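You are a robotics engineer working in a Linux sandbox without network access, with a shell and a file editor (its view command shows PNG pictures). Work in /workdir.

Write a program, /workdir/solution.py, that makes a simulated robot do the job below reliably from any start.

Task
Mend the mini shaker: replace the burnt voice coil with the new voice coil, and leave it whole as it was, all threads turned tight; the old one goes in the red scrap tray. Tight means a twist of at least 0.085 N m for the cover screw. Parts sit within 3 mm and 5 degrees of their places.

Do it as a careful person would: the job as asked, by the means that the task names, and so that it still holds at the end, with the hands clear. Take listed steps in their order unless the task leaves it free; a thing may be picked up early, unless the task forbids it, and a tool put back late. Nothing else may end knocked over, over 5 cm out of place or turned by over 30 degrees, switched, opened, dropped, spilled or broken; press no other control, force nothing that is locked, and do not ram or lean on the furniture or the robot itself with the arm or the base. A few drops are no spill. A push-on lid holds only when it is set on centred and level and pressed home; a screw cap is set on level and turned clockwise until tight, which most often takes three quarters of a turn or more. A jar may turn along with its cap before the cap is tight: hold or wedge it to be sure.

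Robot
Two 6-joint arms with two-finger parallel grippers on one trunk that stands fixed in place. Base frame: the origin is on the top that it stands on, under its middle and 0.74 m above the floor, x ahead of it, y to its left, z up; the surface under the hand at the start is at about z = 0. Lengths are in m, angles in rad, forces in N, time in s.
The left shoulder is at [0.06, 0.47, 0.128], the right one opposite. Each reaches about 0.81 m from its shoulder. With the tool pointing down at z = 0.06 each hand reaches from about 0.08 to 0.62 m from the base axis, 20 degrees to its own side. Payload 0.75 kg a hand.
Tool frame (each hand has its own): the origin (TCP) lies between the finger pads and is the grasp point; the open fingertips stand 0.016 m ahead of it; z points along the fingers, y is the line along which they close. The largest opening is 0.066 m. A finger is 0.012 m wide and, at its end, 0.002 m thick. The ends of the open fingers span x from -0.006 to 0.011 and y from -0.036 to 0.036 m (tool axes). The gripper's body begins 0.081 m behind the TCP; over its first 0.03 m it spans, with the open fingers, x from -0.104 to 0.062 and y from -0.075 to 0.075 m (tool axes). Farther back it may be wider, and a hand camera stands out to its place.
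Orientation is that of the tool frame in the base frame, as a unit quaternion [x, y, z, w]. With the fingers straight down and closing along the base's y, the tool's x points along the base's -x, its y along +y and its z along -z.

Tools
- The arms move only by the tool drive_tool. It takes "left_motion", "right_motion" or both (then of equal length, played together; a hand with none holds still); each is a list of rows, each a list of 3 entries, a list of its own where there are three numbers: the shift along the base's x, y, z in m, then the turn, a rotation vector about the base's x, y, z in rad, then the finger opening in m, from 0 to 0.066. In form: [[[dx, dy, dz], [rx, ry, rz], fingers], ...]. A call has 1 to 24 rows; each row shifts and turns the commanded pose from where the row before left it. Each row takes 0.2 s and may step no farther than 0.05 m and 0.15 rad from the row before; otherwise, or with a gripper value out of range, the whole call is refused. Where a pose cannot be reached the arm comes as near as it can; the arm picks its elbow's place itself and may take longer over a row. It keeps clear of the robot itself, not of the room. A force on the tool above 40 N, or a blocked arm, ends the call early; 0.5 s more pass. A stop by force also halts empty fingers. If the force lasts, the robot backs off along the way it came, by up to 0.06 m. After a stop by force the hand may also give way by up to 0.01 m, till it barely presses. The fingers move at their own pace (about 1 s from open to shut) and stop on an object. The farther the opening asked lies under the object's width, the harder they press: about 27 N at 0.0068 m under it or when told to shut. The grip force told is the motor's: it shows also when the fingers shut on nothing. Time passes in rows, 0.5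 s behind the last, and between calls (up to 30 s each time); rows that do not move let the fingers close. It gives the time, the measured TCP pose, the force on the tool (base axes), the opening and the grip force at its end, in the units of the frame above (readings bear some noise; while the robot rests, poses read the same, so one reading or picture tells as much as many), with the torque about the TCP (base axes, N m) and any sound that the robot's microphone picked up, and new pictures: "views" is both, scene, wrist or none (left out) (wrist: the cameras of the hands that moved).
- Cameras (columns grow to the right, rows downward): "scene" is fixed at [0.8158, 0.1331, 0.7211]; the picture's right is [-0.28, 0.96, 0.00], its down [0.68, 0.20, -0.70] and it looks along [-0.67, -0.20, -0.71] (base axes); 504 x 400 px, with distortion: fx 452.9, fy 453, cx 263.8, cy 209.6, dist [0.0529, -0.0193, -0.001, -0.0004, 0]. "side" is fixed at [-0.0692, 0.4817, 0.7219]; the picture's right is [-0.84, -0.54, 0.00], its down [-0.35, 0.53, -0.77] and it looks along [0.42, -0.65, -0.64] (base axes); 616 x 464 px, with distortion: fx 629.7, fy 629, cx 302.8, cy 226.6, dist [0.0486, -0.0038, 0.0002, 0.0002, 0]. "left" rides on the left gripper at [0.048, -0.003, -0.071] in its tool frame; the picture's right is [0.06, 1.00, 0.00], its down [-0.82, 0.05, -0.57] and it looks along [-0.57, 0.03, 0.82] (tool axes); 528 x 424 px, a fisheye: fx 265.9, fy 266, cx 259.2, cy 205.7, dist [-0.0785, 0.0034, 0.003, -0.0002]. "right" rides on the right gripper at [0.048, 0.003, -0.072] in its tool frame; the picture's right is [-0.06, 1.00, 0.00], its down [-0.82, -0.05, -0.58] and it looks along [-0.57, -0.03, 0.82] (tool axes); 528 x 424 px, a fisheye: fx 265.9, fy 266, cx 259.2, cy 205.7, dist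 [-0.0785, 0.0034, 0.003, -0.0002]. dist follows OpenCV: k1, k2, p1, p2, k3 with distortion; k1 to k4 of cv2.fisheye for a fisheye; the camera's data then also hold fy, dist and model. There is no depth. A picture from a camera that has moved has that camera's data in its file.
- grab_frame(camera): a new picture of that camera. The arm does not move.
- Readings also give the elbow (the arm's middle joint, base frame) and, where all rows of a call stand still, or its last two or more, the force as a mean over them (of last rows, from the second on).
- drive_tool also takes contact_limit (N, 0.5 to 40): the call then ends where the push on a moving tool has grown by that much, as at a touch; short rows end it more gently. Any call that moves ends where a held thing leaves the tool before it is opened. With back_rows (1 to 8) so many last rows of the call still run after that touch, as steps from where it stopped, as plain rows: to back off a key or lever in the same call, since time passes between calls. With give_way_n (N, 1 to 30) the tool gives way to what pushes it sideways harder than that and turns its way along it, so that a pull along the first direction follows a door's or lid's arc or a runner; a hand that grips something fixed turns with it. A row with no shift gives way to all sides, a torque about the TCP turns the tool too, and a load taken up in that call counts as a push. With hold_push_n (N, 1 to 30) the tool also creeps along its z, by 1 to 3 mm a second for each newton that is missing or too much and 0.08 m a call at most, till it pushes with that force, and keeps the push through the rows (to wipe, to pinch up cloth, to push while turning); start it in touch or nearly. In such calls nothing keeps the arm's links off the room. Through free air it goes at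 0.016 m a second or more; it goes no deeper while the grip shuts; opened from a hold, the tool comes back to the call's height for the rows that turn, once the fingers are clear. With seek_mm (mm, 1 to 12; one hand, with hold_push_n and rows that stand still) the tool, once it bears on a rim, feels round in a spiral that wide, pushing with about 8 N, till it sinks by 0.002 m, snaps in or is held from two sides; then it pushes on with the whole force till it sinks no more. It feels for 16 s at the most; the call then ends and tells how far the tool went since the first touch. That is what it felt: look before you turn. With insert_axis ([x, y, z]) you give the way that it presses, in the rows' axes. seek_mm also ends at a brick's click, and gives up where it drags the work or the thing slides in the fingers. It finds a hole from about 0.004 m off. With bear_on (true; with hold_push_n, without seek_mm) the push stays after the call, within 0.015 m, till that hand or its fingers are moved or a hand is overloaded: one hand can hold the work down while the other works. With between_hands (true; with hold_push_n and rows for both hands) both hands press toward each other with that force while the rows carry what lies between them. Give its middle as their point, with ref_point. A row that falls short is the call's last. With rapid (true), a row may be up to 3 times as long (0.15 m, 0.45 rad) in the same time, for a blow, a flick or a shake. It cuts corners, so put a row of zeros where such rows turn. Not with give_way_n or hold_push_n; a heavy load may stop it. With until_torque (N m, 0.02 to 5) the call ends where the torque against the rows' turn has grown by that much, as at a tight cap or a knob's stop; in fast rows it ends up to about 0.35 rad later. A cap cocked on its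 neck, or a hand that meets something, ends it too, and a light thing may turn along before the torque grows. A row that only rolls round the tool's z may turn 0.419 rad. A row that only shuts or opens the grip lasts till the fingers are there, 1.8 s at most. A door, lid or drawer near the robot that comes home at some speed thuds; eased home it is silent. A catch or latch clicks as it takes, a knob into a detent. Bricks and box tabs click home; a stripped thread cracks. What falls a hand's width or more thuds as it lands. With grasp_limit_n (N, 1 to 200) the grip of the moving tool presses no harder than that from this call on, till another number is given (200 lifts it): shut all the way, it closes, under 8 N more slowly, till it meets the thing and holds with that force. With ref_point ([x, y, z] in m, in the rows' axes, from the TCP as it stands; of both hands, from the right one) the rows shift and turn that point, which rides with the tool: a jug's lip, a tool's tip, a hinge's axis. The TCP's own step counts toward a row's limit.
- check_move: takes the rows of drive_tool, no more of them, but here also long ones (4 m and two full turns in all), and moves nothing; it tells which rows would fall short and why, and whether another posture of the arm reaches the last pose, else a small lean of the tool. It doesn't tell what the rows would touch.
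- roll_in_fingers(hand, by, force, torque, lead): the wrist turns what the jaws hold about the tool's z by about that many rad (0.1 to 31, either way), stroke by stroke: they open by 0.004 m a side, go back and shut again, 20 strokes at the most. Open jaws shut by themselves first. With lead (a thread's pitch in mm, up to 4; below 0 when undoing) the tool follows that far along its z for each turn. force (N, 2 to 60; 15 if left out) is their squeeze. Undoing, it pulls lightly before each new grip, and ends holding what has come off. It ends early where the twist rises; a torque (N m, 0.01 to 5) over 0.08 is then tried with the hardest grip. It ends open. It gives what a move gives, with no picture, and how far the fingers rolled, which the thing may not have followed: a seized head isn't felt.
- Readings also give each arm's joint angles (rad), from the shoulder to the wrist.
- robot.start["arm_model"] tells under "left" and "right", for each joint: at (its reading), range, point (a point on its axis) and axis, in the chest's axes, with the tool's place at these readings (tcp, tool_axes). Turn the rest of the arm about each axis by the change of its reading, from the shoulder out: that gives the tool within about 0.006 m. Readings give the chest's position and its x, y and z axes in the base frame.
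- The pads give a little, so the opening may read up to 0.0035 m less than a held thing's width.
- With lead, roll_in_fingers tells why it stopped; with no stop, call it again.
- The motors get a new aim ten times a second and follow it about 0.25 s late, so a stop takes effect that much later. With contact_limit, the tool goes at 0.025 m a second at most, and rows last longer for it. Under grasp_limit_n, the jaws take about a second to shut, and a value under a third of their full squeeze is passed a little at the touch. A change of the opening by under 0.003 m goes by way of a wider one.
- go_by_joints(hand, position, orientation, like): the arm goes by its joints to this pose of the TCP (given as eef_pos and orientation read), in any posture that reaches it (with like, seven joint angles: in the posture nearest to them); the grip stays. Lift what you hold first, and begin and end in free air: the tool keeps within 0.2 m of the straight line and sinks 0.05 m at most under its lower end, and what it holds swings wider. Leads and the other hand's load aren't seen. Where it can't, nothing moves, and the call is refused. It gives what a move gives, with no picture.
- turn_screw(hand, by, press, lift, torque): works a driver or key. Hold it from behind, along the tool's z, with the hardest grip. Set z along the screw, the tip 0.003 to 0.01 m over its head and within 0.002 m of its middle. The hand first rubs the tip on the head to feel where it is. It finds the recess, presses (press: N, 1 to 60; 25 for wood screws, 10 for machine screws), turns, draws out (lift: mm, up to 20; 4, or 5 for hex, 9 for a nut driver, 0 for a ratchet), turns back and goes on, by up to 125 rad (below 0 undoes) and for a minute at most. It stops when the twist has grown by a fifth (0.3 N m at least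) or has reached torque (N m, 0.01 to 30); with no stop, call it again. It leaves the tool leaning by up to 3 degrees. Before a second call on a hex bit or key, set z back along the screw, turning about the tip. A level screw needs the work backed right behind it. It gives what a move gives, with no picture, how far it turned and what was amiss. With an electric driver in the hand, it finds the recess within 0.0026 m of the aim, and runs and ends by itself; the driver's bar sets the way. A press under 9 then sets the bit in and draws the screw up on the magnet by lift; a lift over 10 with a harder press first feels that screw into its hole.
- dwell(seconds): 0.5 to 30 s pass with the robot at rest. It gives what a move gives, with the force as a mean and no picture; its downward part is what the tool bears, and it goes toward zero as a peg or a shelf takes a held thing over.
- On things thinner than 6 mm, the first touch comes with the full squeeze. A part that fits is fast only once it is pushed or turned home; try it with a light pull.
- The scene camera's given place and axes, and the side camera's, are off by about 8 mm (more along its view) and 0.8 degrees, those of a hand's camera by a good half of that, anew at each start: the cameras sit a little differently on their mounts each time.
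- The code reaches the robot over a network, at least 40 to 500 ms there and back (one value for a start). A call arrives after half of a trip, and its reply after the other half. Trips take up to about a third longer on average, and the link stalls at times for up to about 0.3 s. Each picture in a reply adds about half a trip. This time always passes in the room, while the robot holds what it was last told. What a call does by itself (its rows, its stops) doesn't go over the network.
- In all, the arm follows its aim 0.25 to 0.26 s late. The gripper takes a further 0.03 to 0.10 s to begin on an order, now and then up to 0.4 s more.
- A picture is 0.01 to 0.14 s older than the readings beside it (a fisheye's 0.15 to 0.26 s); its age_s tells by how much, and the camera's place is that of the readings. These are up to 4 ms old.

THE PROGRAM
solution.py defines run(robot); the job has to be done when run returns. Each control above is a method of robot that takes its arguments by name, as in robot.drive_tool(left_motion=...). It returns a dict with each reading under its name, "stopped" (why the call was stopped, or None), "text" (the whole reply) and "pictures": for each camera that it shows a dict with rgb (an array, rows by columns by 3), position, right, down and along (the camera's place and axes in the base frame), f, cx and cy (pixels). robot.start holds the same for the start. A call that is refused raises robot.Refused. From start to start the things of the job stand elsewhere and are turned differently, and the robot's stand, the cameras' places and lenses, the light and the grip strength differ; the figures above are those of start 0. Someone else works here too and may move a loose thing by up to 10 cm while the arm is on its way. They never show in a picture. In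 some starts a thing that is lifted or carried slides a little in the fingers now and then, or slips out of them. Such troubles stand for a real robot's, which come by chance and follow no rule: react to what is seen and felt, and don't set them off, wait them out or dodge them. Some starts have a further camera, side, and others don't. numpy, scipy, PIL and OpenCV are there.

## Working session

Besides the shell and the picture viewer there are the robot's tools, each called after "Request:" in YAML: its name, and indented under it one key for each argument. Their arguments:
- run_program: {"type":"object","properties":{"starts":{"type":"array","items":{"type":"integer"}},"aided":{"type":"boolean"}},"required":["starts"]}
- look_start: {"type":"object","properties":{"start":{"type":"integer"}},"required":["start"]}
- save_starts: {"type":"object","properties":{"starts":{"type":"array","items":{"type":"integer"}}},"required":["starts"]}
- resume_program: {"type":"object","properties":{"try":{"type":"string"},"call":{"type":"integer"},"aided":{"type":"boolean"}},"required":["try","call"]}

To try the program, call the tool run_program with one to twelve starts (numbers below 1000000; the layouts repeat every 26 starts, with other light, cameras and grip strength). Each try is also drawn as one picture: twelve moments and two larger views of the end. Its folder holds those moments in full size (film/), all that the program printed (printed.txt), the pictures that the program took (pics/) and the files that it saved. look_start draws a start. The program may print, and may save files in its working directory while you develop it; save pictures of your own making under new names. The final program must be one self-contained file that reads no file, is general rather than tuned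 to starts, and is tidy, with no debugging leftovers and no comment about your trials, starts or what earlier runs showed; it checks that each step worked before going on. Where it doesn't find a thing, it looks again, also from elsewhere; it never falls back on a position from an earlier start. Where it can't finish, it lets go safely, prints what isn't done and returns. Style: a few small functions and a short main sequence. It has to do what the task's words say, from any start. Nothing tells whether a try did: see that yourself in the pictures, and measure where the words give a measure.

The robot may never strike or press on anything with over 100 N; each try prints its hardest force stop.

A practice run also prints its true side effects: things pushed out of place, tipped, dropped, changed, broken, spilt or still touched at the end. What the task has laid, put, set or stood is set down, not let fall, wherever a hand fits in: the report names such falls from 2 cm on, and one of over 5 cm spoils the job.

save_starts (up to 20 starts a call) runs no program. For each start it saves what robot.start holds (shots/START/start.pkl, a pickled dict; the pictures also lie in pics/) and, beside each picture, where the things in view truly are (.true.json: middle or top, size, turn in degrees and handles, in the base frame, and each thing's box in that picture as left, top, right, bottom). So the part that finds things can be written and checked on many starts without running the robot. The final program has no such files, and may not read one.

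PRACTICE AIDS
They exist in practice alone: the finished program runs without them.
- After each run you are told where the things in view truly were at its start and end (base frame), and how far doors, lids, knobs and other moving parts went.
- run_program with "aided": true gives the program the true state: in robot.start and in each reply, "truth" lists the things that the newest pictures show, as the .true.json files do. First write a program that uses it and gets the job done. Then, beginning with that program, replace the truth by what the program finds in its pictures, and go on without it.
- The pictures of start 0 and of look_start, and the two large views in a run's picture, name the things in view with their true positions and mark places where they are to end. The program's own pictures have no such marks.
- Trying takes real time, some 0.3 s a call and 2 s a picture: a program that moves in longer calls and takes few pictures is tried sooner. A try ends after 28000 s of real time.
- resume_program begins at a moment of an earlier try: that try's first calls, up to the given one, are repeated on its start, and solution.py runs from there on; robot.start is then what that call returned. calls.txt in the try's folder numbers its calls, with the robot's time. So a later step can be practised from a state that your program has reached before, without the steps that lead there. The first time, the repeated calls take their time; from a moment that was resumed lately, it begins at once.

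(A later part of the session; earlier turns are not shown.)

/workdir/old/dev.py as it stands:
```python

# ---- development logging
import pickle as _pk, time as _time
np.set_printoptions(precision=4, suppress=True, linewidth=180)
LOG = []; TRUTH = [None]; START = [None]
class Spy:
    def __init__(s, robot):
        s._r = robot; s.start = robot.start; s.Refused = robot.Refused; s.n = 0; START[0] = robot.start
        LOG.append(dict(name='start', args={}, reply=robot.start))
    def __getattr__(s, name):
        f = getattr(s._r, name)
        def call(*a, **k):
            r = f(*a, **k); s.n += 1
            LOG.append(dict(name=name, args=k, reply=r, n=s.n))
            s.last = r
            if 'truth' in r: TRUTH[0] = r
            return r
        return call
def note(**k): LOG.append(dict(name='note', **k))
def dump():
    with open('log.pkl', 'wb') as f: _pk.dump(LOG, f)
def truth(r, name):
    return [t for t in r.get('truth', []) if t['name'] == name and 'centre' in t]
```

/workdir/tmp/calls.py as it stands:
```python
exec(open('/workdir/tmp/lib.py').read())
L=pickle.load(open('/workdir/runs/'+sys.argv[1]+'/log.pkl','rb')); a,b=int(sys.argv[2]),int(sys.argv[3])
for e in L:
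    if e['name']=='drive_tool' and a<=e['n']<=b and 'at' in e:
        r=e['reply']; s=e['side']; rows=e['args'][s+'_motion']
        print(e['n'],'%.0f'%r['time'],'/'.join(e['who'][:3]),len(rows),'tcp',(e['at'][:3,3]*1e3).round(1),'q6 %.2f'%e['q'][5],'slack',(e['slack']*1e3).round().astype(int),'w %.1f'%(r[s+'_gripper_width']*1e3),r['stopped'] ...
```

```bash
cd /workdir && cat src/hand.py src/dev.py
```

```text
# ---------------------------------------------------------------- one hand

WIDE = 0.066
FIRM, STRETCH = 0.565, 0.602  # how far the wrist is taken from the shoulder for fine work, and at most
STRAIGHT = 0.3  # a wrist that is bent less than this can't be steered
FINGER = np.array([[.03, .05, -.028], [.01718, .0212, -.0285], [.00853, .00033, .01647], [-.00131, -.00008, .01544],
                   [-.02719, .00722, -.05456]])  # a shut finger's outline as the camera sees it, in the tool frame
GIRTH = np.array([[-.0165, -.002, .009, .003], [.028, -.018, .018, .022], [.055, -.028, .03, .05], [.058, -.028, .07, .075],
                  [.079, -.028, .07, .075], [.081, -.104, .07, .075]])  # behind the TCP: least x, most x, a finger's thickness
PAD = np.array([0.003, 0.0, 0.009])  # the point between the pads that is put on a thing
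TIPS = np.array([0.0033, 0.0, 0.016])
SHOULDER, ROLL = np.eye(6)[[1, 5]]
NOISE = np.repeat([0.03, 3.0], 3)  # the variance of a pose's reading, over that of a joint's
PLAY = np.array([0.001, 0.0115, 0.006, 0.0, 0.0, 0.0])  # half the joints' dead bands


class Trouble(Exception):
    pass


class Hand:
    """An arm with its camera. Poses are true ones: the readings, corrected by what the camera has seen."""

    def __init__(self, robot, side):
        self.robot, self.side = robot, side
        self.chain = Chain(robot.start, side)
        self.offsets, self.fix = np.zeros(6), np.eye(4)
        self.wrist = apply(inv(self.chain.tool), self.chain.points[4])
        self.sag, self.play, self.grip = np.zeros(6), PLAY, WIDE
        self.read(robot.start)
        self.command = self.chain.forward(self.q)
        self.mount = self.told_mount = inv(self.command) @ View(robot.start["pictures"][side]).frame
        self.mounts = []  # what each picture says of the mount, until the hand is calibrated

    def read(self, reply):
        self.width = reply[self.side + "_gripper_width"]
        self.q = np.array(reply[self.side + "_joint angles"])[self.chain.used]
        tool, jacobian = self.chain.jacobian(self.q)
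        self.twist = -tool[:3, 2] @ reply[self.side + "_wrist_torque"]  # against a clockwise turn
        told = pose(reply[self.side + "_eef_pos"], Rotation.from_quat(reply[self.side + "_orientation"]).as_matrix())
        self.q += jacobian.T @ np.linalg.solve(jacobian @ jacobian.T + np.diag(NOISE), gap(told, tool))
        return reply

    @property
    def at(self):
        return self.fix @ self.chain.forward(self.q + self.offsets)

    @property
    def slack(self):
        """How far each joint's command is ahead of the joint, its sag aside."""
        return self.chain.inverse(self.command, self.q) - self.q - self.sag

    def heading(self, point):
        return np.arctan2(*(np.asarray(point) - self.chain.shoulder)[1::-1])

    def outward(self, point):
        """The axis about which the fingers swing away from the shoulder there."""
        return rot(UP * self.heading(point)) @ [0, -1, 0]

    def distance(self, point):
        return np.hypot(*(np.asarray(point) - self.chain.shoulder)[:2])

    def joints_for(self, target, seed=None, stretch=STRETCH):
        """The joint readings at which the tool is truly at target, or None if it can't get there."""
        target = inv(self.fix) @ target
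        if np.linalg.norm(apply(target, self.wrist) - self.chain.shoulder) > stretch:
            return None
        if seed is None:
            seed = np.array([self.heading(target[:3, 3]) * self.chain.axes[0, 2], 0.3, 1.1, 0.0, 1.6, 0.0])
        q = self.chain.inverse(target, seed + self.offsets)
        if np.abs(gap(target, self.chain.forward(q))).max() > 1e-5 or q[4] < STRAIGHT:
            return None
        q = wrap(q - self.offsets)
        return q if (q > self.chain.limits[:, 0] + 0.04).all() and (q < self.chain.limits[:, 1] - 0.04).all() else None

    def reaches(self, *targets, stretch=STRETCH):
        return all(self.joints_for(target, stretch=stretch) is not None for target in targets)

    def leaning(self, target, pivot=None, stretch=STRETCH):
        """Target, leant outward about pivot as little as the arm needs to get there; None if that is too much."""
        pivot = target[:3, 3] if pivot is None else pivot
        leant = (turned(target, pivot, self.outward(pivot) * lean) for lean in np.arange(0, 0.8, 0.025))
        return next((frame for frame in leant if self.reaches(raised(frame, 0.004), frame, stretch=stretch)), None)

    def jump(self, q):
        """Goes by the joints, which also makes the commanded pose a known one."""
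        target = self.chain.forward(q)
        self.read(self.robot.go_by_joints(hand=self.side, position=target[:3, 3].tolist(), like=np.insert(q, 2, 0.0).tolist(),
                                          orientation=Rotation.from_matrix(target[:3, :3]).as_quat().tolist()))
        self.command = target

    def drive(self, steps, grip=None, **options):
        self.grip = self.grip if grip is None else grip
        rows = [[step[:3].tolist(), step[3:].tolist(), float(self.grip)] for step in steps]
        reply = self.read(self.robot.drive_tool(**{self.side + "_motion": rows}, **options))
        if reply["stopped"] or "out of reach" in reply["text"]:
            self.command = self.chain.forward(self.q + self.sag)
            raise Trouble(f"the {self.side} hand was {reply['stopped'] or 'at the end of its reach'}")
        for step in steps:
            self.command = nudge(self.command, step)

    def send(self, aims, grip=None, **options):
        """Commands the joints along aims."""
        frames = [self.command] + [self.chain.forward(q + self.sag) for q in aims]
        self.drive([gap(after, before) for before, after in zip(frames, frames[1:])], grip, **options)

    def roll(self, angle, **options):
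        """Rolls the tool round the middle of the fingertips, which the wrist keeps in its place."""
        aims, count = [self.q + self.slack], int(np.ceil(abs(angle) / 0.41))
        place = apply(self.chain.forward(aims[0]), TIPS)
        for _ in range(count):
            q = aims[-1] + ROLL * self.chain.handed * angle / count
            tool, points, axes = self.chain.links(q)
            tips = apply(tool, TIPS)
            q[3:5] += np.linalg.lstsq(np.cross(axes, tips - points)[3:5].T, place - tips, rcond=None)[0]
            aims.append(q)
        self.send(aims[1:], rapid=True, **options)

    def open_to(self, grip):
        self.drive([np.zeros(6)], grip)
        return self.width

    def move(self, target, stride=0.03, grip=None, free=True, wiggle=True):
        """A straight move, with each joint's dead band taken up first. Through free air, it learns the joints' sag."""
        goal = None if target is None else self.joints_for(target)
        if goal is None:
            raise Trouble(f"a place is out of the {self.side} hand's reach")
        begin, roll = self.at, ROLL * (goal - self.q)
        whole = gap(self.fix @ self.chain.forward(goal - roll + self.offsets), begin)
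        count = int(1 + max(np.linalg.norm(whole[:3]) / stride, (np.linalg.norm(whole[3:]) + abs(roll[5])) / 0.11))
        path, aims, slack = [self.q], [], self.slack
        for k in range(1, count + 1):
            q = self.joints_for(nudge(begin, whole * k / count), path[-1] - roll * (k - 1) / count)
            path.append(path[-1] + (goal - path[-1]) / (count + 1 - k) if q is None else q + roll * k / count)
            change = path[-1] - path[-2]
            slack = np.where(np.abs(change) > 0.0006 / count, np.sign(change) * self.play, np.clip(slack, -self.play, self.play))
            aims += [path[0] + slack] * (k == 1) + [path[-1] + slack]
        aims += [aims[-1] + 0.03 * ROLL, aims[-1]] * wiggle
        for first in range(0, len(aims), 24):
            self.send(aims[first:first + 24], grip)
        if free:
            self.learn(self.q - path[0], slack)

    def learn(self, change, slack):
        """Puts the dead bands right after a move: a long one shifts them, a short one only the edge that it met."""
        moved = (np.sign(change) == np.sign(slack)) & (np.abs(change) > 0.003)
        side = np.sign(np.where(moved, slack, self.slack))
        error = self.slack - np.where(moved, slack, np.clip(self.slack, -self.play, self.play))
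        if np.abs(change[1:3]).max() > 0.1:
            self.sag = self.sag + error
        else:
            self.sag, self.play = self.sag + error / 2, np.clip(self.play + side * error / 2, 0, 2 * PLAY)

    def relax(self, grip=None):
        self.send([self.q], grip)

    def trim(self, target):
        """Takes out a small sideways miss with the wrist alone, whose joints have next to no dead band."""
        weight = np.array([1, 1, 0.1, 0.02, 0.02, 0.02])
        jacobian = self.chain.jacobian(self.q + self.offsets)[1][:, 3:] * weight[:, None]
        aim = self.q + np.r_[0, 0, 0, np.linalg.lstsq(jacobian, gap(target, self.at) * weight, rcond=None)[0]]
        self.send([aim, aim + 0.03 * ROLL, aim])
        self.sag[3:] += self.slack[3:]

    def settle(self, target, aside=0.0004, height=0.001, tries=7):
        for _ in range(tries):
            miss = gap(target, self.at)
            if abs(miss[2]) > height or np.hypot(*miss[:2]) > 0.003 or np.linalg.norm(miss[3:]) > 0.02:
                self.move(target, 0.01)
            elif np.hypot(*miss[:2]) > aside or np.abs(self.slack).max() > 0.005:
                self.trim(target)
            else:
                break

    def arched(self, target, height):
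        """Target, raised by the shoulder joint alone."""
        point = target[:3, 3]
        return turned(target, self.chain.shoulder, self.outward(point) * height / self.distance(point))

    def lower(self, target, give=0.0035):
        """Sinks towards target in short steps, till it trails by give or is well past.

        The first steps are made by the shoulder joint alone, which keeps the line best.
        """
        left = lambda: self.at[2, 3] - target[2, 3]
        begin, lever = self.q, self.chain.jacobian(self.q)[1][2, 1]
        top = height = left()
        while height > -0.003 and left() - height < give:
            height = min(height, left()) - 0.002
            if top - left() < 0.006:
                aim = begin + SHOULDER * ((height - top) / lever - np.sign(lever) * self.play)
                self.send([aim, aim + 0.03 * ROLL, aim])
            else:
                self.move(raised(target, height), free=False)

    def fingers(self, opening=None):
        """The two fingers' outlines in the tool frame."""
        half = FINGER + [0, (self.width if opening is None else opening) / 2, 0]
        return [half * [1, sign, 1] for sign in (-1, 1)]

    def look(self):
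        view = View(self.robot.grab_frame(camera=self.side)["pictures"][self.side])
        if self.mounts is not None:
            self.mounts.append(self.find_mount(view))
            self.mount = max(self.mounts, key=lambda found: found[1])[0]
        return self.mask(view)

    def mask(self, view):
        """Gives the picture its true pose, and marks what the fingers hide."""
        view.frame = self.at @ self.mount
        cover = np.zeros(view.hidden.shape, np.uint8)
        for finger, edge in zip(self.fingers(), (-99, 999)):
            line = np.vstack([np.linspace(a, b, 8) for a, b in zip(finger, finger[1:])])
            line = view.pixels(apply(inv(self.mount), line))
            corners = np.vstack([line, [line[-1, 0], 999], [edge, 999], [edge, line[0, 1]]])
            cv2.fillPoly(cover, [np.round(corners).astype(np.int32)], 1)
        view.hidden |= ndimage.binary_dilation(cover, iterations=2)
        return view

    def find_mount(self, view):
        """Where the camera truly sits on the hand, from the open fingers' edges; and the share of them found."""
        runs = [(1, 0.15, 0.92, 14), (2, 0.18, 0.82, 10), (3, 0.04, 0.7, 18)]
        points, along = [], []
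        for finger, sign in zip(self.fingers(), (-1, 1)):
            for k, begin, end, count in runs:
                points.append(finger[k] + np.linspace(begin, end, count)[:, None] * (finger[k + 1] - finger[k]))
                along.append(np.tile(sign * unit(finger[k + 1] - finger[k]), (count, 1)))
        points, along, step = np.vstack(points), np.vstack(along), np.zeros(6)
        seen = lambda step, points: view.pixels(apply(inv(nudge(self.told_mount, step)), points))
        for reach in (32, 20, 12, 6, 3, 2):
            pixels = seen(step, points)
            normals = unit(seen(step, points + 1e-4 * along) - pixels)[:, ::-1] * [1, -1]
            offset, strength = find_edges(view, pixels, normals, np.full((len(points), 3), -0.4), reach)
            misfit = lambda step: np.r_[(((seen(step, points) - pixels) * normals).sum(1) - offset) * (strength > 0.4),
                                        step / np.repeat([0.004, 0.005], 3) * 0.15]
            result = least_squares(misfit, step, loss="cauchy", f_scale=max(0.4, reach / 5), x_scale=1e-3)
            step = result.x
        return nudge(self.told_mount, step), np.mean((strength > 0.4) & (np.abs(result.fun[:-6]) < 0.7))

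    def calibrate(self, sightings, anchor):
        """Finds the joints' offsets from sightings (joint readings, pose in the camera's axes) of one level thing.

        With an anchor, the hand's poses are then reckoned so that the thing stands there. Gives the thing's pose.
        """
        middle, sightings = pose(UP * 0.06), [(q, self.mount @ seen) for q, seen in sightings]
        spot = lambda values: upright([values[6], values[7], 0], values[8])

        def misfit(values):
            misses = [gap(self.chain.forward(q + values[:6]) @ seen @ middle, spot(values) @ middle) for q, seen in sightings]
            return np.r_[(misses / np.repeat([0.0007, 0.006], 3)).ravel(), values[:6] / 0.03]

        first = self.chain.forward(sightings[0][0]) @ sightings[0][1]
        values = least_squares(misfit, np.r_[self.offsets, first[:2, 3], yaw_of(first)], loss="soft_l1", x_scale=0.01).x
        self.offsets = values[:6]
        self.fix = np.eye(4) if anchor is None else anchor @ inv(spot(values))
        return self.fix @ spot(values)


# ---- development logging
import pickle as _pk, time as _time, traceback as _tb
np.set_printoptions(precision=2, suppress=True, linewidth=180)
LOG = []; DEV = {}; _print = print
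def say(*a):
    r = DEV.get('spy')
    with open('say.txt', 'a') as f: _print('[%d %.0f]' % (r.n, r.t) if r else '', *a, file=f)
def mm(g): return np.r_[g[:3]*1e3, np.degrees(g[3:])].round(1)
class Spy:
    def __init__(s, robot):
        s._r = robot; s.start = robot.start; s.Refused = robot.Refused; s.n = 0; s.t = 0; s.truth = robot.start.get('truth', []); DEV['spy'] = s
    def __getattr__(s, name):
        f = getattr(s._r, name)
        def call(*a, **k):
            s.n += 1; r = f(*a, **k); s.t = r.get('time', s.t)
            LOG.append(dict(name=name, args=k, n=s.n, reply={x: y for x, y in r.items() if x != 'pictures'}))
            if r.get('truth'): s.truth = r['truth']
            if r.get('stopped'): say('STOPPED', r['stopped'])
            snd = [l for l in r.get('text', '').split('\n') if 'sound' in l.lower() or 'heard' in l.lower()]
            if snd: say('SOUND', snd)
            return r
        return call
def truth(name): return [(np.round(np.array(t['centre'])*1e3).tolist(), t['yaw'], t['tilt']) for t in DEV['spy'].truth if t['name'] == name and 'centre' in t]
def _snap(b): return [(t.at if isinstance(t.carrier, Hand) else t.local, b.things.index(t.carrier) if isinstance(t.carrier, Thing) else None) for t in b.things]
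_look = Hand.look
def _looked(self, *a, **k):
    v = _look(self, *a, **k); v.n = DEV['spy'].n + DEV.get('base', 0)
    LOG.append(dict(name='look', n=v.n, side=self.side, at=self.at, mount=self.mount, width=self.width, things=_snap(DEV['bench']))); v.entry = LOG[-1]; return v
Hand.look = _looked
_drive = Hand.drive
def _driven(self, steps, grip=None, **k):
    import sys; f = sys._getframe(1); who = []
    while f and len(who) < 6: who.append(f.f_code.co_name); f = f.f_back
    try: return _drive(self, steps, grip, **k)
    finally:
        try: slack = self.slack
        except Exception: slack = np.zeros(6)
        LOG[-1].update(side=self.side, at=self.at, slack=slack, sag=self.sag.copy(), q=self.q.copy(), who=[w for w in who if w not in ('send', 'g', '_lowered')], things=_snap(DEV['bench']), N=DEV['spy'].n + DEV.get('base', 0))
Hand.drive = _driven
_fit = Bench.fit
def _fitted(self, view, thing, frame, spread, *a, **k):
    f, share = _fit(self, view, thing, frame, spread, *a, **k); m = pose(UP * thing.middle)
    LOG.append(dict(name='fit', n=view.n, thing=self.things.index(thing), axes=a, before=frame, after=f, share=share, spread=spread, view=view.frame, things=_snap(self)))
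    say('  fit', thing.name, '%.2f' % share, 'at', (apply(f, UP*thing.middle)*1e3).round(1), 'yaw %.0f tilt %.1f' % (np.degrees(yaw_of(f)), np.degrees(np.arccos(min(1, f[2,2])))), 'moved', mm(gap(f @ m, frame @ m)))
    return f, share
Bench.fit = _fitted
_init = Bench.__init__
def _inited(self, robot): DEV['bench'] = self; _init(self, robot)
Bench.__init__ = _inited
def keep(tag):
    b = DEV['bench']
    objs = b.hands + b.things
    enc = lambda v: ('ref', objs.index(v)) if any(v is o for o in objs) else v
    st = dict(objs=[{k: enc(v) for k, v in o.__dict__.items() if k not in ('robot', 'chain', 'solids', 'fallen', 'skin', 'colour', 'stances')} for o in objs],
              bench={k: enc(v) for k, v in b.__dict__.items() if k in ('busy', 'bare')}, start={k: v for k, v in DEV['start'].items() if k != 'truth'}, n=DEV['spy'].n + DEV.get('base', 0))
    _pk.dump(st, open(f'state_{tag}.pkl', 'wb')); say('KEPT', tag, st['n'])
def back(robot, path):
    st = _pk.load(open(path, 'rb')); robot.start = DEV['start'] = st['start']; b = Bench(robot); objs = b.hands + b.things; DEV['base'] = st['n']
    dec = lambda v: objs[v[1]] if isinstance(v, tuple) and len(v) == 2 and isinstance(v[0], str) and v[0] == 'ref' else v
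    for o, d in zip(objs, st['objs']): o.__dict__.update({k: dec(v) for k, v in d.items() if k not in ('foot', 'top', 'radius', 'pinch', 'middle', 'gate', 'opening') and not (k == 'width' and isinstance(o, Thing))})
    b.__dict__.update({k: dec(v) for k, v in st['bench'].items()})
    if b.bare is not None: b.bare = np.pad(b.bare, ((0, GROUND.shape[0] - b.bare.shape[0]), ((GROUND.shape[1] - b.bare.shape[1]) // 2,) * 2))
    return b
def dev(main):
    def run(robot):
        DEV['start'] = robot.start; t0 = _time.process_time()
        try: main(Spy(robot))
        except Exception: say(_tb.format_exc()); _print(_tb.format_exc()[-300:])
        finally:
            say('END cpu %.0f' % (_time.process_time() - t0)); _pk.dump(LOG, open('log.pkl', 'wb'))
    return run
def _wrap(name):
    f = globals().get(name)
    if f is None: return
    def g(*a, **k):
        r = f(*a, **k); say(name, *[x.name for x in a if isinstance(x, Thing)], '->', r if name != 'plan' or r is None else (r[0].side, np.round(r[1:], 2))); return r
    globals()[name] = g
for _n in ('plan', 'gauge', 'sits', 'pick', 'sink', 'tighten', 'recover', 'stand_up', 'set_down'): _wrap(_n)
_swing = swing_key
_find_tip = find_tip
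def find_tip(view, tip):
    r = _find_tip(view, tip); R = rot(UP * yaw_of(DEV['bench'].right.at)); say('TIP', None if r is None else (R.T @ (r - DEV['bench'].key.point(KEY_TIP)) * 1e3).round(1)); return r
def swing_key(hand, aim, miss):
    T = []; m0 = miss()
    def m(): T.append((DEV['spy'].n, hand.twist, miss()[2])); return miss()
    r = _swing(hand, aim, m); T = np.array(sorted({t[0]: t for t in T}.values()))
    say('SWING', np.round(r, 2), 'from', (m0 * 1e3).round(1), 'to', (miss() * 1e3).round(1), '\n    tw', ' '.join('%d' % round(100 * t) for t in T[:, 1]), '\n    z ', ' '.join('%.1f' % (1e3 * t) for t in T[:, 2])); return r
_lower = Hand.lower
def _lowered(self, target, *a, **k):
    m = mm(gap(self.at, target)); r = _lower(self, target, *a, **k); say('lowered from', m[:3], 'miss', mm(gap(self.at, target))); return r
Hand.lower = _lowered
_attempt = attempt
def print(*a):
    say('PRINT', *a)
    if not str(a[0]).startswith('Trouble'): _print(*a)
    else: say('   in', ' > '.join(f.name for f in _tb.extract_tb(__import__('sys').exc_info()[2]) if f.name not in ('g', 'attempt', '_driven', '_lowered')))
def attempt(robot, bench, step, *things):
    DEV['step'] = k = DEV.get('step', -1) + 1
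    if k < DEV.get('skip', 0) or k in DEV.get('omit', ()) or k > DEV.get('last', 99) and step is not withdraw: return True
    say('STEP', k, step.__name__); r = _attempt(robot, bench, step, *things)
    if r and k < 15: keep(str(k + 1))
    return r
_run = run
def omit(*ks): DEV['omit'] = ks
def last(k): DEV['last'] = k
def resume(run_dir, k):
    """goes on with step k from the state kept in that run"""
    def main(robot):
        b = back(robot, f'/workdir/runs/{run_dir}/state_{k}.pkl'); DEV['skip'] = k
        real = globals()['Bench']
        class Same:
            wake, survey = real.wake, real.survey
            def __new__(cls, robot): globals()['Bench'] = real; return b
        globals()['Bench'] = Same; _run(robot)
    return dev(main)
run = dev(_run)
```

```bash
cd /workdir && ls runs | tail -8 && for s in 56 47; do echo == $s; grep -A2 -E "SWING|TIP|PRINT|STEP" runs/044_start$s/say.txt | grep -v "fit \|lowered\|^--" | cut -c1-170 | head -60; done
```

```text
043_start60
043_start62
044_start30
044_start47
044_start54
044_start56
044_start60
044_start62
== 56
[0 0] STEP 0 wake
[29 71] STEP 1 survey
[51 113] STEP 12 g
[76 156] TIP [-2.3  0.5 -0.2]
[108 212] SWING [-0.8  0. ] from [ 0.4  0.9 -1.6] to [-0.5  1.2 -4.6] 
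    tw -8 -4 -10 -4 -7 -5 5 -8 -8 -7 3 -2 2 -3 -6 3 4 10 7 8 14 
    z  -1.6 -1.5 -1.5 -1.4 -1.3 -1.4 -1.2 -1.4 -1.8 -2.3 -3.3 -3.5 -4.2 -4.2 -4.2 -4.1 -4.2 -4.1 -4.2 -4.4 -4.6
[124 240] TIP [-4.2 -0.   0.3]
[147 279] SWING [0. 1.] from [ 0.1 -0.2 -1.6] to [ 0.8 -0.8 -4.1] 
    tw -8 -4 -7 4 -7 -10 7 2 16 18 21 
    z  -1.6 -1.4 -1.5 -2.4 -3.0 -3.9 -3.8 -3.8 -3.8 -3.9 -4.1
[149 284] STEP 13 g
[161 302] TIP [-0.4  0.4 -0.2]
[192 357] SWING [-0.8  0. ] from [ 0.4 -0.5 -1. ] to [-0.4  0.  -2.4] 
    tw -4 -8 2 -8 -10 4 4 7 6 -11 0 -12 -2 -3 10 2 7 4 9 14 23 
    z  -1.0 -0.8 -0.8 -0.7 -0.5 -0.7 -0.9 -0.7 -1.0 -0.8 -0.9 -2.1 -1.7 -1.6 -1.8 -2.1 -2.1 -2.3 -2.4 -2.4 -2.4
[208 385] TIP [-2.8  0.9 -0. ]
[252 459] SWING [-0.8  0. ] from [ 0.1 -0.  -1.3] to [ 0.   0.9 -0.7] 
    tw -6 -3 7 -11 8 -3 7 -5 3 5 4 2 -6 -7 5 -5 -11 -13 -9 0 -5 
    z  -1.3 -1.2 -0.9 -0.8 -0.1 -0.5 -0.7 -0.4 -0.3 -0.9 -0.9 0.6 -0.4 -0.1 1.2 0.4 0.3 0.1 0.1 -0.6 -0.7
[268 487] TIP [-3.7  0.8  0.2]
[309 556] SWING [-0.8  0. ] from [-0.5  0.2 -1.3] to [-1.5  0.9 -0.7] 
    tw -6 -4 -3 -11 -7 3 -7 -14 -7 -11 -14 1 8 -5 -10 1 -3 -10 4 -4 0 
    z  -1.3 -0.7 -0.6 -1.0 -1.0 -1.0 -0.5 0.1 -0.7 -1.3 -0.3 -0.7 0.0 -0.5 -0.4 -0.5 -0.9 -0.9 -0.2 -0.7 -0.7
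[325 585] TIP [-3.6  0.4 -0.5]
[357 643] SWING [-0.8  0. ] from [-0.1  0.8 -1.5] to [-1.1  1.8 -1.2] 
    tw -6 0 -1 -5 8 -4 -3 -20 -7 -12 -11 -11 6 8 4 -8 -4 -15 -10 -6 -2 
    z  -1.5 -1.7 -1.2 -0.9 -1.5 -1.4 -0.8 -0.4 -0.9 -1.5 -0.9 -1.3 -1.9 -1.6 -1.3 -1.5 -1.5 -0.6 -0.6 -1.1 -1.2
[372 670] TIP [-3.7  0.3 -1.6]
[392 704] SWING [0.08 1.  ] from [-0.2  0.3 -1.7] to [ 1.   0.  -3.5] 
    tw 0 2 1 -5 4 -7 -7 10 15 24 
    z  -1.7 -1.6 -1.6 -1.9 -3.3 -3.6 -3.3 -3.4 -3.5 -3.5
[394 708] STEP 14 return_key
[421 751] PRINT Trouble: a place is out of the right hand's reach.
[421 751]    in return_key > put > sink > lower > move
[423 754] recover -> None
[459 806] PRINT Trouble: a place is out of the right hand's reach.
[459 806]    in return_key > put > sink > lower > move
[461 810] recover -> None
[479 837] PRINT Trouble: a place is out of the right hand's reach.
[479 837]    in return_key > put > sink > lower > move
[481 840] recover -> None
[516 890] PRINT Trouble: a place is out of the right hand's reach.
[516 890]    in return_key > put > sink > settle > move
[518 894] recover -> None
[521 901] PRINT Trouble: a place is out of the left hand's reach.
[521 901]    in return_key > put > sink > hover > find > inspect > go
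[524 904] recover -> None
[538 925] PRINT Trouble: the key's holder has been moved.
[538 925]    in return_key > put > sink > check_aim
[540 929] recover -> None
[569 971] PRINT Trouble: a place is out of the right hand's reach.
[569 971]    in return_key > put > sink > lower > move
[571 974] recover -> None
[575 978] PRINT Trouble: the key's holder has been moved.
[575 978]    in return_key > put > sink > check_aim
[575 978] STEP 15 withdraw
[591 999] PRINT Trouble: the key's holder has been moved.
[591 999]    in withdraw > return_key > put > sink > check_aim
[593 1003] recover -> None
== 47
[0 0] STEP 0 wake
[35 77] STEP 1 survey
[57 115] STEP 12 g
[80 152] TIP [-0.4 -1.   0.7]
[116 207] SWING [-0.8  0. ] from [ 0.7  0.7 -1.2] to [ 0.5  1.1 -2.6] 
    tw -6 -13 -8 -7 3 -6 2 -8 -6 -7 -3 -5 -8 -8 -2 -7 -7 2 -7 -3 -7 
    z  -1.2 -1.1 -0.9 -0.6 -0.7 -1.0 -1.9 -1.8 -2.0 -2.2 -2.8 -1.9 -1.7 -1.8 -1.9 -2.7 -2.4 -2.1 -2.5 -2.5 -2.6
[132 231] TIP [-2.5 -0.2  0.6]
[149 255] SWING [0.72 0.  ] from [ 2.   2.1 -0.4] to [2.3 3.3 1. ] 
    tw -1 -5 
    z  -0.4 1.0
[162 271] TIP [-0.4 -1.2  1.1]
[193 319] SWING [-0.8  0. ] from [-1.3  0.5 -0.6] to [-0.8  0.1 -6.1] 
    tw -1 -6 -4 -5 -4 -7 0 -3 6 10 -6 -4 -2 1 0 -5 1 8 7 3 14 
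    z  -0.6 -0.4 -0.6 -0.7 -1.0 -1.1 -1.1 -1.1 -2.7 -4.1 -5.3 -5.2 -5.5 -5.4 -5.6 -5.7 -5.8 -5.9 -6.1 -6.2 -6.1
[208 342] TIP [-0.9 -0.6  0.1]
[234 381] SWING [0. 1.] from [ 0.7 -0.1 -2. ] to [ 0.9 -0.8 -5.1] 
    tw -10 -10 -9 -7 -4 -6 -13 1 14 19 21 
    z  -2.0 -2.1 -2.2 -2.7 -3.3 -4.1 -4.8 -4.8 -4.7 -4.9 -5.1
[236 385] STEP 13 g
[249 402] TIP [ 0.2 -0.9 -0.2]
[291 462] SWING [-0.64  1.  ] from [ 0.8 -0.2 -0.6] to [ 0.8 -1.4 -4.6] 
    tw -12 -4 -9 -8 6 3 -4 4 0 -8 -9 3 -3 -4 1 6 12 9 26 
    z  -0.6 -0.4 -0.2 -0.4 -0.7 -0.9 -1.5 -3.0 -3.4 -3.4 -3.6 -3.7 -3.9 -4.0 -4.1 -4.3 -4.4 -4.5 -4.6
[293 466] STEP 14 return_key
[322 504] STEP 15 withdraw
[325 509] recover -> None
[326 512] PRINT The shaker is mended.
[326 512] END cpu 27
```

```bash
cd /workdir; grep -l "STOPPED" runs/*/say.txt | while read f; do echo $f $(grep STOPPED $f | cut -c1-110 | head -3 | tr '\n' '|'); done | cut -c1-330 | tail -40
```

```text
runs/025_start3/say.txt [64 125] STOPPED stopped in row 5 (right hand): the force on the tool passed its limit at 40 N (the readings a|[68 131] STOPPED stopped in row 6 (right hand): the force on the tool passed its limit at 50 N (the readings a|[72 139] STOPPED stopped in row 6 (right hand): the force on the tool passed its lim
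runs/030_start0/say.txt [129 239] STOPPED stopped in row 8 (right hand): the held thing left the tool; the commanded pose is now the m|[142 258] STOPPED stopped in row 4 (right hand): the held thing left the tool; the commanded pose is now the m|
runs/030_start4/say.txt [550 755] STOPPED stopped in row 12 (right hand): the held thing left the tool; the commanded pose is now the |
runs/032_start11/say.txt [31 543] STOPPED stopped in row 2 (right hand): it sank and bears again, or is held from two sides; the comman|
runs/037_start21/say.txt [578 930] STOPPED stopped in row 12 (right hand): the held thing left the tool; the commanded pose is now the |
runs/039_start30/say.txt [452 665] STOPPED stopped in row 11 (right hand): the held thing left the tool; the commanded pose is now the |[699 1045] STOPPED stopped in row 6 (right hand): the held thing left the tool; the commanded pose is now the |
runs/039_start37/say.txt [624 1176] STOPPED stopped in row 14 (left hand): the held thing left the tool; the commanded pose is now the |[645 1215] STOPPED stopped in row 8 (left hand): the held thing left the tool; the commanded pose is now the m|[661 1244] STOPPED stopped in row 14 (left hand): the held thing left the tool; the
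runs/039_start47/say.txt [725 1122] STOPPED stopped in row 14 (right hand): the held thing left the tool; the commanded pose is now the|[743 1151] STOPPED stopped in row 7 (right hand): the held thing left the tool; the commanded pose is now the |
runs/041_start53/say.txt [70 124] STOPPED stopped in row 1 (left hand): the held thing left the tool; the commanded pose is now the mea|[467 692] STOPPED stopped in row 3 (right hand): the held thing left the tool; the commanded pose is now the m|
runs/041_start56/say.txt [549 953] STOPPED stopped in row 7 (right hand): the held thing left the tool; the commanded pose is now the m|
runs/041_start59/say.txt [555 955] STOPPED stopped in row 14 (left hand): the held thing left the tool; the commanded pose is now the m|[610 1057] STOPPED stopped in row 14 (right hand): the held thing left the tool; the commanded pose is now the|[646 1124] STOPPED stopped in row 14 (right hand): the held thing left the tool; th
runs/041_start73/say.txt [657 1026] STOPPED stopped in row 5 (right hand): the held thing left the tool; the commanded pose is now the |[689 1076] STOPPED stopped in row 1 (right hand): the held thing left the tool; the commanded pose is now the |[790 1241] STOPPED stopped in row 7 (right hand): the held thing left the tool; the
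runs/042_start60/say.txt [1207 1944] STOPPED stopped in row 1 (right hand): the held thing left the tool; the commanded pose is now the|
```

```bash
cd /workdir && grep -n -A22 "^\[46[0-9] " runs/041_start53/say.txt | grep -v "fit " | cut -c1-200 | head -30; python3 tmp/calls.py 041_start53 455 470 2>/dev/null | cut -c1-200; ls runs/041_start53 runs/041_start53/film; cat tmp/slides.py | head -30
```

```text
272:[465 689] pick cover -> None
273:[466 691] SOUND ['heard: thud']
274:[467 692] STOPPED stopped in row 3 (right hand): the held thing left the tool; the commanded pose is now the measured one
275:[467 692] PRINT Trouble: the right hand was stopped in row 3 (right hand): the held thing left the tool; the commanded pose is now the measured one.
276:[467 692]    in bring > transfer > put > sink > hover > go > move > send > drive
277-[470 696] recover -> None
287-[475 702] sits cover -> False
288-[475 702] plan cover -> ('right', array([ 1.21,  0.  , -0.17]))
293-[490 723] pick cover -> None
298-[509 747] lowered from [ 0.1 -0.2 18.6] miss [ 0.2  0.3  0.   0.1 -0.1 -0.2]
455 677 move/go/inspect 4 tcp [ 160.3 -146.   130.1] q6 -0.02 slack [ 1 10  7 -3 -4  2] w 66.1  
457 679 move/go/pick 6 tcp [ 158.7 -143.2   62.5] q6 0.03 slack [-1 10  5 -3 -1 -4] w 54.0  
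459 682 move/pick/transfer 7 tcp [ 160.  -141.4   30.9] q6 0.02 slack [-4  7  9  2  3 -4] w 54.0  
460 683 move/settle/pick 4 tcp [ 160.3 -142.7   27.4] q6 0.02 slack [-4  7 11  2 -5  3] w 54.0  
461 684 trim/settle/pick 3 tcp [ 160.7 -142.2   27.4] q6 0.03 slack [ 0  0  0  0  4 -2] w 54.0  
462 685 open_to/pick/transfer 1 tcp [ 160.6 -141.9   27.5] q6 0.03 slack [-1  0  0  1  0  0] w 35.3  
463 687 move/pick/transfer 7 tcp [ 161.1 -139.9   46.5] q6 0.02 slack [ -2 -16  -2   2  -1   2] w 35.3  
464 689 move/pick/transfer 7 tcp [ 160.9 -138.9   78. ] q6 0.03 slack [ -4 -17  -3   1   5  -5] w 35.3  
466 691 move/go/hover 4 tcp [ 161.7 -138.4  151.7] q6 0.02 slack [ -1 -13  -2   0  -1  12] w 23.2  
467 692 move/go/hover 8 tcp [ 162.8 -136.8  149.4] q6 0.02 slack [0 0 0 0 0 0] w 0.0 stopped in row 3 (right hand): the held thing left the tool; the commanded pose is now the measured one 
468 692 relax/recover/attempt 1 tcp [ 162.7 -136.9  149.4] q6 0.02 slack [0 0 0 0 0 0] w 0.0  
469 695 move/recover/attempt 9 tcp [ 161.8 -137.   204.4] q6 0.03 slack [ -4  -2  -9   2   5 -11] w 0.0  
runs/041_start53:
calls.txt
film
film.png
log.pkl
pics
printed.txt
say.txt
solution.py
state_1.pkl
state_10.pkl
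state_12.pkl
state_2.pkl
state_3.pkl
state_4.pkl
state_5.pkl
state_6.pkl
state_7.pkl
state_8.pkl
state_9.pkl

runs/041_start53/film:
00_0s.png
01_49s.png
02_81s.png
03_119s.png
04_176s.png
05_222s.png
06_312s.png
07_387s.png
08_532s.png
09_728s.png
10_812s.png
11_902s.png
exec(open('/workdir/tmp/lib.py').read())
b=Bench(_R)
for d in sorted(sum((glob.glob(f'/workdir/runs/{r}_start*') for r in sys.argv[1:]),[])):
    if not os.path.exists(d+'/log.pkl'): continue
    L=pickle.load(open(d+'/log.pkl','rb')); out=[]; n=0
    for e in L:
        if e['name']=='fit' and e.get('axes') and e['share']>.6:
            t=b.things[e['thing']]; m=pose(UP*t.pinch); g=gap(e['after']@m,e['before']@m); n+=1
            if np.linalg.norm(g[:3])>.003 or np.linalg.norm(g[3:])>.07: out.append('%d %s %s'%(e['n'],t.name[-5:],mm(g).round().astype(int).tolist()))
    print(d[-11:],n,out)
```

```bash
cd /workdir && python3 tmp/slides.py 037 039 040 041 042 2>&1 | cut -c1-420
```

```text
/037_start0 34 []
037_start11 11 []
037_start14 10 ['21 haker [2, -2, -2, 0, -1, 0]']
037_start21 107 ['24 haker [-2, -2, -2, -1, 1, -1]', '319  ring [0, 1, -3, 0, 0, 1]', '325  tray [1, -2, 3, 2, 0, 0]', '373  coil [2, 0, -2, 0, 0, 0]']
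037_start24 11 ['13 haker [0, -4, 0, -2, 2, 0]']
/037_start4 69 ['24 haker [-1, 3, -4, 1, 0, 0]', '27 haker [-1, -1, 4, 0, 0, 0]', '333  coil [4, 1, 2, 1, 0, 0]']
039_start28 59 ['319  coil [3, 3, -4, 0, -2, 0]']
039_start29 62 ['295  tray [-1, -5, 5, 2, 0, 0]', '332  coil [-7, -2, 4, 7, 1, 5]']
039_start30 124 ['267  tray [2, -1, 2, 2, -2, 0]', '302  coil [6, 1, 2, 0, 0, 0]', '393 cover [3, 4, 1, 0, 0, 0]', '399 cover [-3, -4, -1, 0, 0, 1]', '599 x key [6, 2, 1, 0, 0, 0]', '626 x key [0, 0, -14, 0, -1, 1]']
039_start32 117 ['326  coil [-2, 0, 2, 0, 5, 1]', '497  coil [2, 0, -3, -1, -3, 0]', '500  coil [-1, 0, 3, 1, 2, 1]']
039_start37 124 ['333  coil [2, 1, -4, 0, 0, 0]', '667 haker [-3, 2, 0, 0, 0, -3]', '684 haker [-6, 4, 0, 0, 0, -6]']
039_start47 219 ['17 haker [-1, 0, 4, 0, 0, 0]', '26 haker [-4, 0, 4, 2, 0, 1]', '369  coil [-1, 0, -4, 1, -1, 0]', '541 haker [1, 0, 4, 0, 0, 1]', '552 haker [-1, 0, -4, 0, 0, -1]', '775 x key [6, -1, 1, 0, 0, -3]', '787 haker [-3, -1, -2, 0, 0, 0]']
041_start52 155 ['270  tray [-5, -4, 7, 0, 0, 0]', '302  coil [3, -1, 3, 1, 0, 0]', '309  coil [1, 1, -3, 0, 0, 0]', '692 x key [0, 0, 7, 0, 0, 0]', '870 x key [0, 0, -2, 0, 6, 0]', '873 x key [-5, 0, 1, 0, -2, 0]']
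041_start53 116 ['196 haker [-4, -2, 0, 0, 0, 4]', '311  tray [-5, 5, 7, 0, 0, 1]']
041_start54 218 ['266  tray [3, -12, 13, 0, 1, 2]', '306  coil [-1, 3, -1, 0, 4, 1]', '378  ring [4, 1, 0, 0, 0, 0]', '386  ring [-3, -1, 0, 0, 0, 0]', '1656 x key [0, 0, 0, 4, 2, 0]', '1751 x key [0, 0, 8, 0, -1, 0]', '1819 x key [1, 0, 12, 0, 1, 0]', '1848 older [-3, -1, 0, 0, 0, 0]']
041_start55 83 ['302  tray [-2, -2, 4, 2, 1, 0]', '336  coil [-4, -1, 1, 2, 0, 4]', '364  coil [3, 3, -4, -11, 7, 0]', '393  coil [1, 0, 3, 3, -2, 1]', '421  coil [1, -1, 3, 2, -2, 0]', '455  coil [1, 0, 3, 3, -2, 0]', '484  coil [1, 0, 3, 3, -2, 0]', '513  coil [2, -1, 3, 3, -1, 2]', '541  coil [1, -1, 3, 1, -1, 0]', '570  coil [1, 0, 3, 2, -2, 0]']
041_start56 263 ['286  tray [2, -1, 2, 2, -2, 0]', '323  coil [2, 2, 5, 0, 0, 0]', '388  ring [0, 0, -4, 0, 0, 0]', '431 cover [3, 3, 1, 0, 0, 0]', '438 cover [-3, -3, -1, 0, 0, 0]', '915 x key [0, 0, -6, 1, 1, 0]', '1175 x key [0, 0, -4, 0, -2, 0]', '1654 x key [-3, 0, 1, 0, -1, 0]', '1668 x key [0, 0, -5, 0, 0, 0]', '1718 x key [0, 0, -5, -2, 0, 0]', '1793 x key [0, 0, -5, -1, 0, 0]', '2315 x key [0, 0, 12, 0, 3, -
041_start57 59 ['10 haker [-1, 2, -1, 1, 1, 0]', '31 haker [5, 2, -1, 0, 0, 0]', '294  tray [-6, -13, 9, 0, 0, 0]']
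041_start58 58 ['287  tray [-3, -2, 2, -1, -2, 0]']
041_start59 230 ['287  tray [-2, -1, 3, 1, -3, 0]', '652 x key [0, -2, -3, 1, 0, 0]', '1058 haker [-2, -2, 0, -1, 0, 0]', '2282 haker [-3, -2, -1, 0, 0, 0]', '2356 older [3, 1, 1, 0, 0, 0]']
041_start60 307 ['12 haker [0, 3, 1, 2, 1, 0]', '24 haker [1, -3, -1, -1, 0, 0]', '26 haker [-2, 0, 7, 0, 0, 0]', '281  ring [0, 0, -4, 0, 0, 0]', '301  tray [-3, -5, 8, 1, 0, 0]', '331  coil [3, -2, 2, 0, 0, 0]', '337  coil [0, 0, -4, 0, 0, 0]', '563 haker [-3, 0, 0, 0, 0, 2]', '646 x key [1, 2, -2, 0, 0, 0]', '746 x key [0, -2, 0, 1, -1, -4]', '748 x key [0, 1, 7, -1, 0, 3]', '775 x key [0, 1, 13, 0, 1, 2]', '797 x
041_start61 158 ['306  tray [-3, -8, 8, 0, -1, -1]', '661 x key [1, -1, -1, 0, 0, -4]', '1172 x key [2, -3, -1, 1, 1, 0]']
041_start62 249 ['10 haker [-3, 0, 2, 0, 1, 0]', '619 x key [1, -1, 1, 0, 0, -14]', '630 x key [0, 0, -4, -1, 1, 0]', '1170 x key [0, 0, -7, 2, 0, 0]', '1326 x key [-3, -2, 0, 0, 0, 0]', '2133 x key [-3, 0, 0, 0, -1, 0]', '2180 x key [-4, -1, 0, 0, -1, 0]']
041_start73 226 ['24 haker [-2, -4, -2, -2, 1, -1]', '85 haker [3, 0, -1, 0, 0, 1]', '385  coil [0, 0, -3, 0, 0, 0]', '563 haker [0, 0, 4, 0, 0, 0]', '573 haker [-2, 0, -4, 0, 0, 0]', '795 x key [2, 2, -1, 0, 0, 0]', '1144 x key [0, -1, 3, 1, -5, -3]', '1146 older [-5, 1, 1, 0, 0, 0]', '1156 older [-6, 0, 0, 0, 0, 0]', '1237 older [-4, 0, 0, 0, 0, 0]', '1324 x key [-2, 0, -3, 1, 2, 2]']
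042_start47 111 ['35 haker [-2, 1, -4, 0, 1, 0]', '60 x key [7, 0, 0, 0, 0, -1]', '113 older [-4, 0, 0, 0, 0, 0]']
042_start52 32 ['106 older [-4, -2, 0, 0, 0, 0]', '220 x key [-2, -3, 0, 0, 0, 0]']
042_start54 51 []
042_start56 96 ['54 x key [2, 2, -2, 0, 0, 0]', '257 x key [0, 0, -5, 0, -2, 0]', '540 x key [0, 0, -6, 1, -2, 0]', '624 x key [-5, -1, 0, 0, -1, 0]']
042_start59 37 ['86 haker [-2, -2, -1, 0, 0, 0]', '129 haker [-3, -2, -1, 0, 0, 0]', '141 haker [2, 2, 1, 0, 0, 0]', '174 haker [-2, -2, -1, 0, 0, 0]', '186 haker [3, 2, 1, 0, 0, 0]']
042_start60 177 ['56 x key [1, 3, -2, 0, 0, 0]', '271 x key [-1, 1, -4, -1, -2, 0]', '275 x key [2, 0, -3, 0, 0, 0]', '385 older [-3, -1, 0, 0, 0, 0]', '478 x key [0, 0, -6, 0, -3, 0]', '526 x key [0, 0, -4, 0, -2, 0]', '561 x key [-4, 0, 1, 0, -2, 0]', '626 x key [-1, 1, -4, 0, -2, 0]', '630 x key [1, 0, -8, 0, 0, 0]', '648 x key [2, -1, -4, 0, 0, 0]', '798 x key [-1, 1, -4, -1, -3, 0]', '988 x key [0, 0, -5, 0, 1, 
042_start62 129 ['54 x key [1, 0, 2, 0, 0, -14]', '434 x key [0, 0, -7, 0, -2, 0]', '479 x key [-4, 0, -1, 0, -1, 0]', '665 x key [0, 0, -4, 1, -2, 0]', '711 x key [0, 0, -3, 1, -1, 0]', '736 x key [0, 0, -6, 0, 2, 0]']
042_start73 32 ['26 haker [-2, -2, -2, -1, 1, -1]', '58 x key [2, 2, 0, 0, 0, 0]']
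```

```bash
cd /workdir && cat tmp/ed.py tmp/off.py tmp/q3.py; sed -n 1,60p src/kin.py
```

```text
def _p(f): return '/workdir/src/'+f+('' if f.endswith('.py') else '.py')
def sub(f,a,b):
    f=_p(f); s=open(f).read(); assert s.count(a)==1,(f,a,s.count(a)); open(f,'w').write(s.replace(a,b))
def cut(f,a,b,new):
    f=_p(f); s=open(f).read(); i=s.index(a); j=len(s) if b is None else s.index(b,i+1); open(f,'w').write(s[:i]+new+s[j:])
import pickle,sys,os
os.chdir('/workdir/tmp')
for f in 'kin vis models hand bench carry screws main dev'.split(): exec(open(f'/workdir/src/{f}.py').read())
print=_print
def say(*a): pass
class _F: pass
def state(run,k): return back(_F(),f'/workdir/runs/{run}/state_{k}.pkl')
exec(open('/workdir/tmp/off.py').read())
import time
for run,n in (('039_start29',332),('039_start28',319),('039_start32',311)):
    b=state(run,7); c=b.new_coil; h=b.right
    L=pickle.load(open(f'/workdir/runs/{run}/log.pkl','rb')); f=[e for e in L if e['name']=='fit' and e['n']==n][0]; c.set(raised(f['after'],max(0,-apply(f['after'],c.skin)[:,2].min())))
    last=[None]
    def go(hand,t,grip=None): last[0]=t
    b.go=go; h.move=lambda *a,**k:0
    def pick(bench,hand,thing,tool):
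        t=tool(); print(' pick',(t[:3,3]*1e3).round(),'q',hand.joints_for(t)); thing.local=inv(t)@thing.at; thing.carrier=hand; hand.q=hand.joints_for(t)
    def lower(t): h.q=h.joints_for(t); print(' down',(t[:3,3]*1e3).round(),'q',h.q,'tilt',np.degrees(c.tilt).round())
    h.lower=lower
    def release(b,h): c.set(c.at)
    print(run)
    for k in range(3):
        t0=time.time()
        if c.tilt>1: stand_up(b,c); print(' %.1fs'%(time.time()-t0))
from itertools import product

import cv2
import numpy as np
from scipy import ndimage
from scipy.optimize import least_squares
from scipy.spatial import ConvexHull
from scipy.spatial.transform import Rotation

# ---------------------------------------------------------------- rigid motions

UP = np.array([0.0, 0.0, 1.0])


def rot(vector):
    return Rotation.from_rotvec(vector).as_matrix()


def rotvec(matrix):
    return Rotation.from_matrix(matrix[:3, :3]).as_rotvec()


def pose(position=(0, 0, 0), turn=np.eye(3)):
    frame = np.eye(4)
    frame[:3, :3], frame[:3, 3] = turn, position
    return frame


def inv(frame):
    return pose(-frame[:3, :3].T @ frame[:3, 3], frame[:3, :3].T)


def apply(frame, points):
    return np.asarray(points, float) @ frame[:3, :3].T + frame[:3, 3]


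def nudge(frame, step):
    """The frame shifted by step[:3] and turned about its origin by step[3:], in the outer axes."""
    return pose(frame[:3, 3] + step[:3], rot(step[3:]) @ frame[:3, :3])


def gap(target, frame):
    """The step that nudges frame onto target."""
    return np.r_[target[:3, 3] - frame[:3, 3], rotvec(target[:3, :3] @ frame[:3, :3].T)]


def raised(frame, height):
    return pose(UP * height) @ frame


def turned(frame, pivot, turn):
    """The frame turned about a point by a rotation vector."""
    return pose(pivot, rot(turn)) @ pose(-np.asarray(pivot)) @ frame


def upright(position, yaw=0.0):
    return pose(position, rot(UP * yaw))


def hanging(position, yaw=0.0, pitch=0.0):
```

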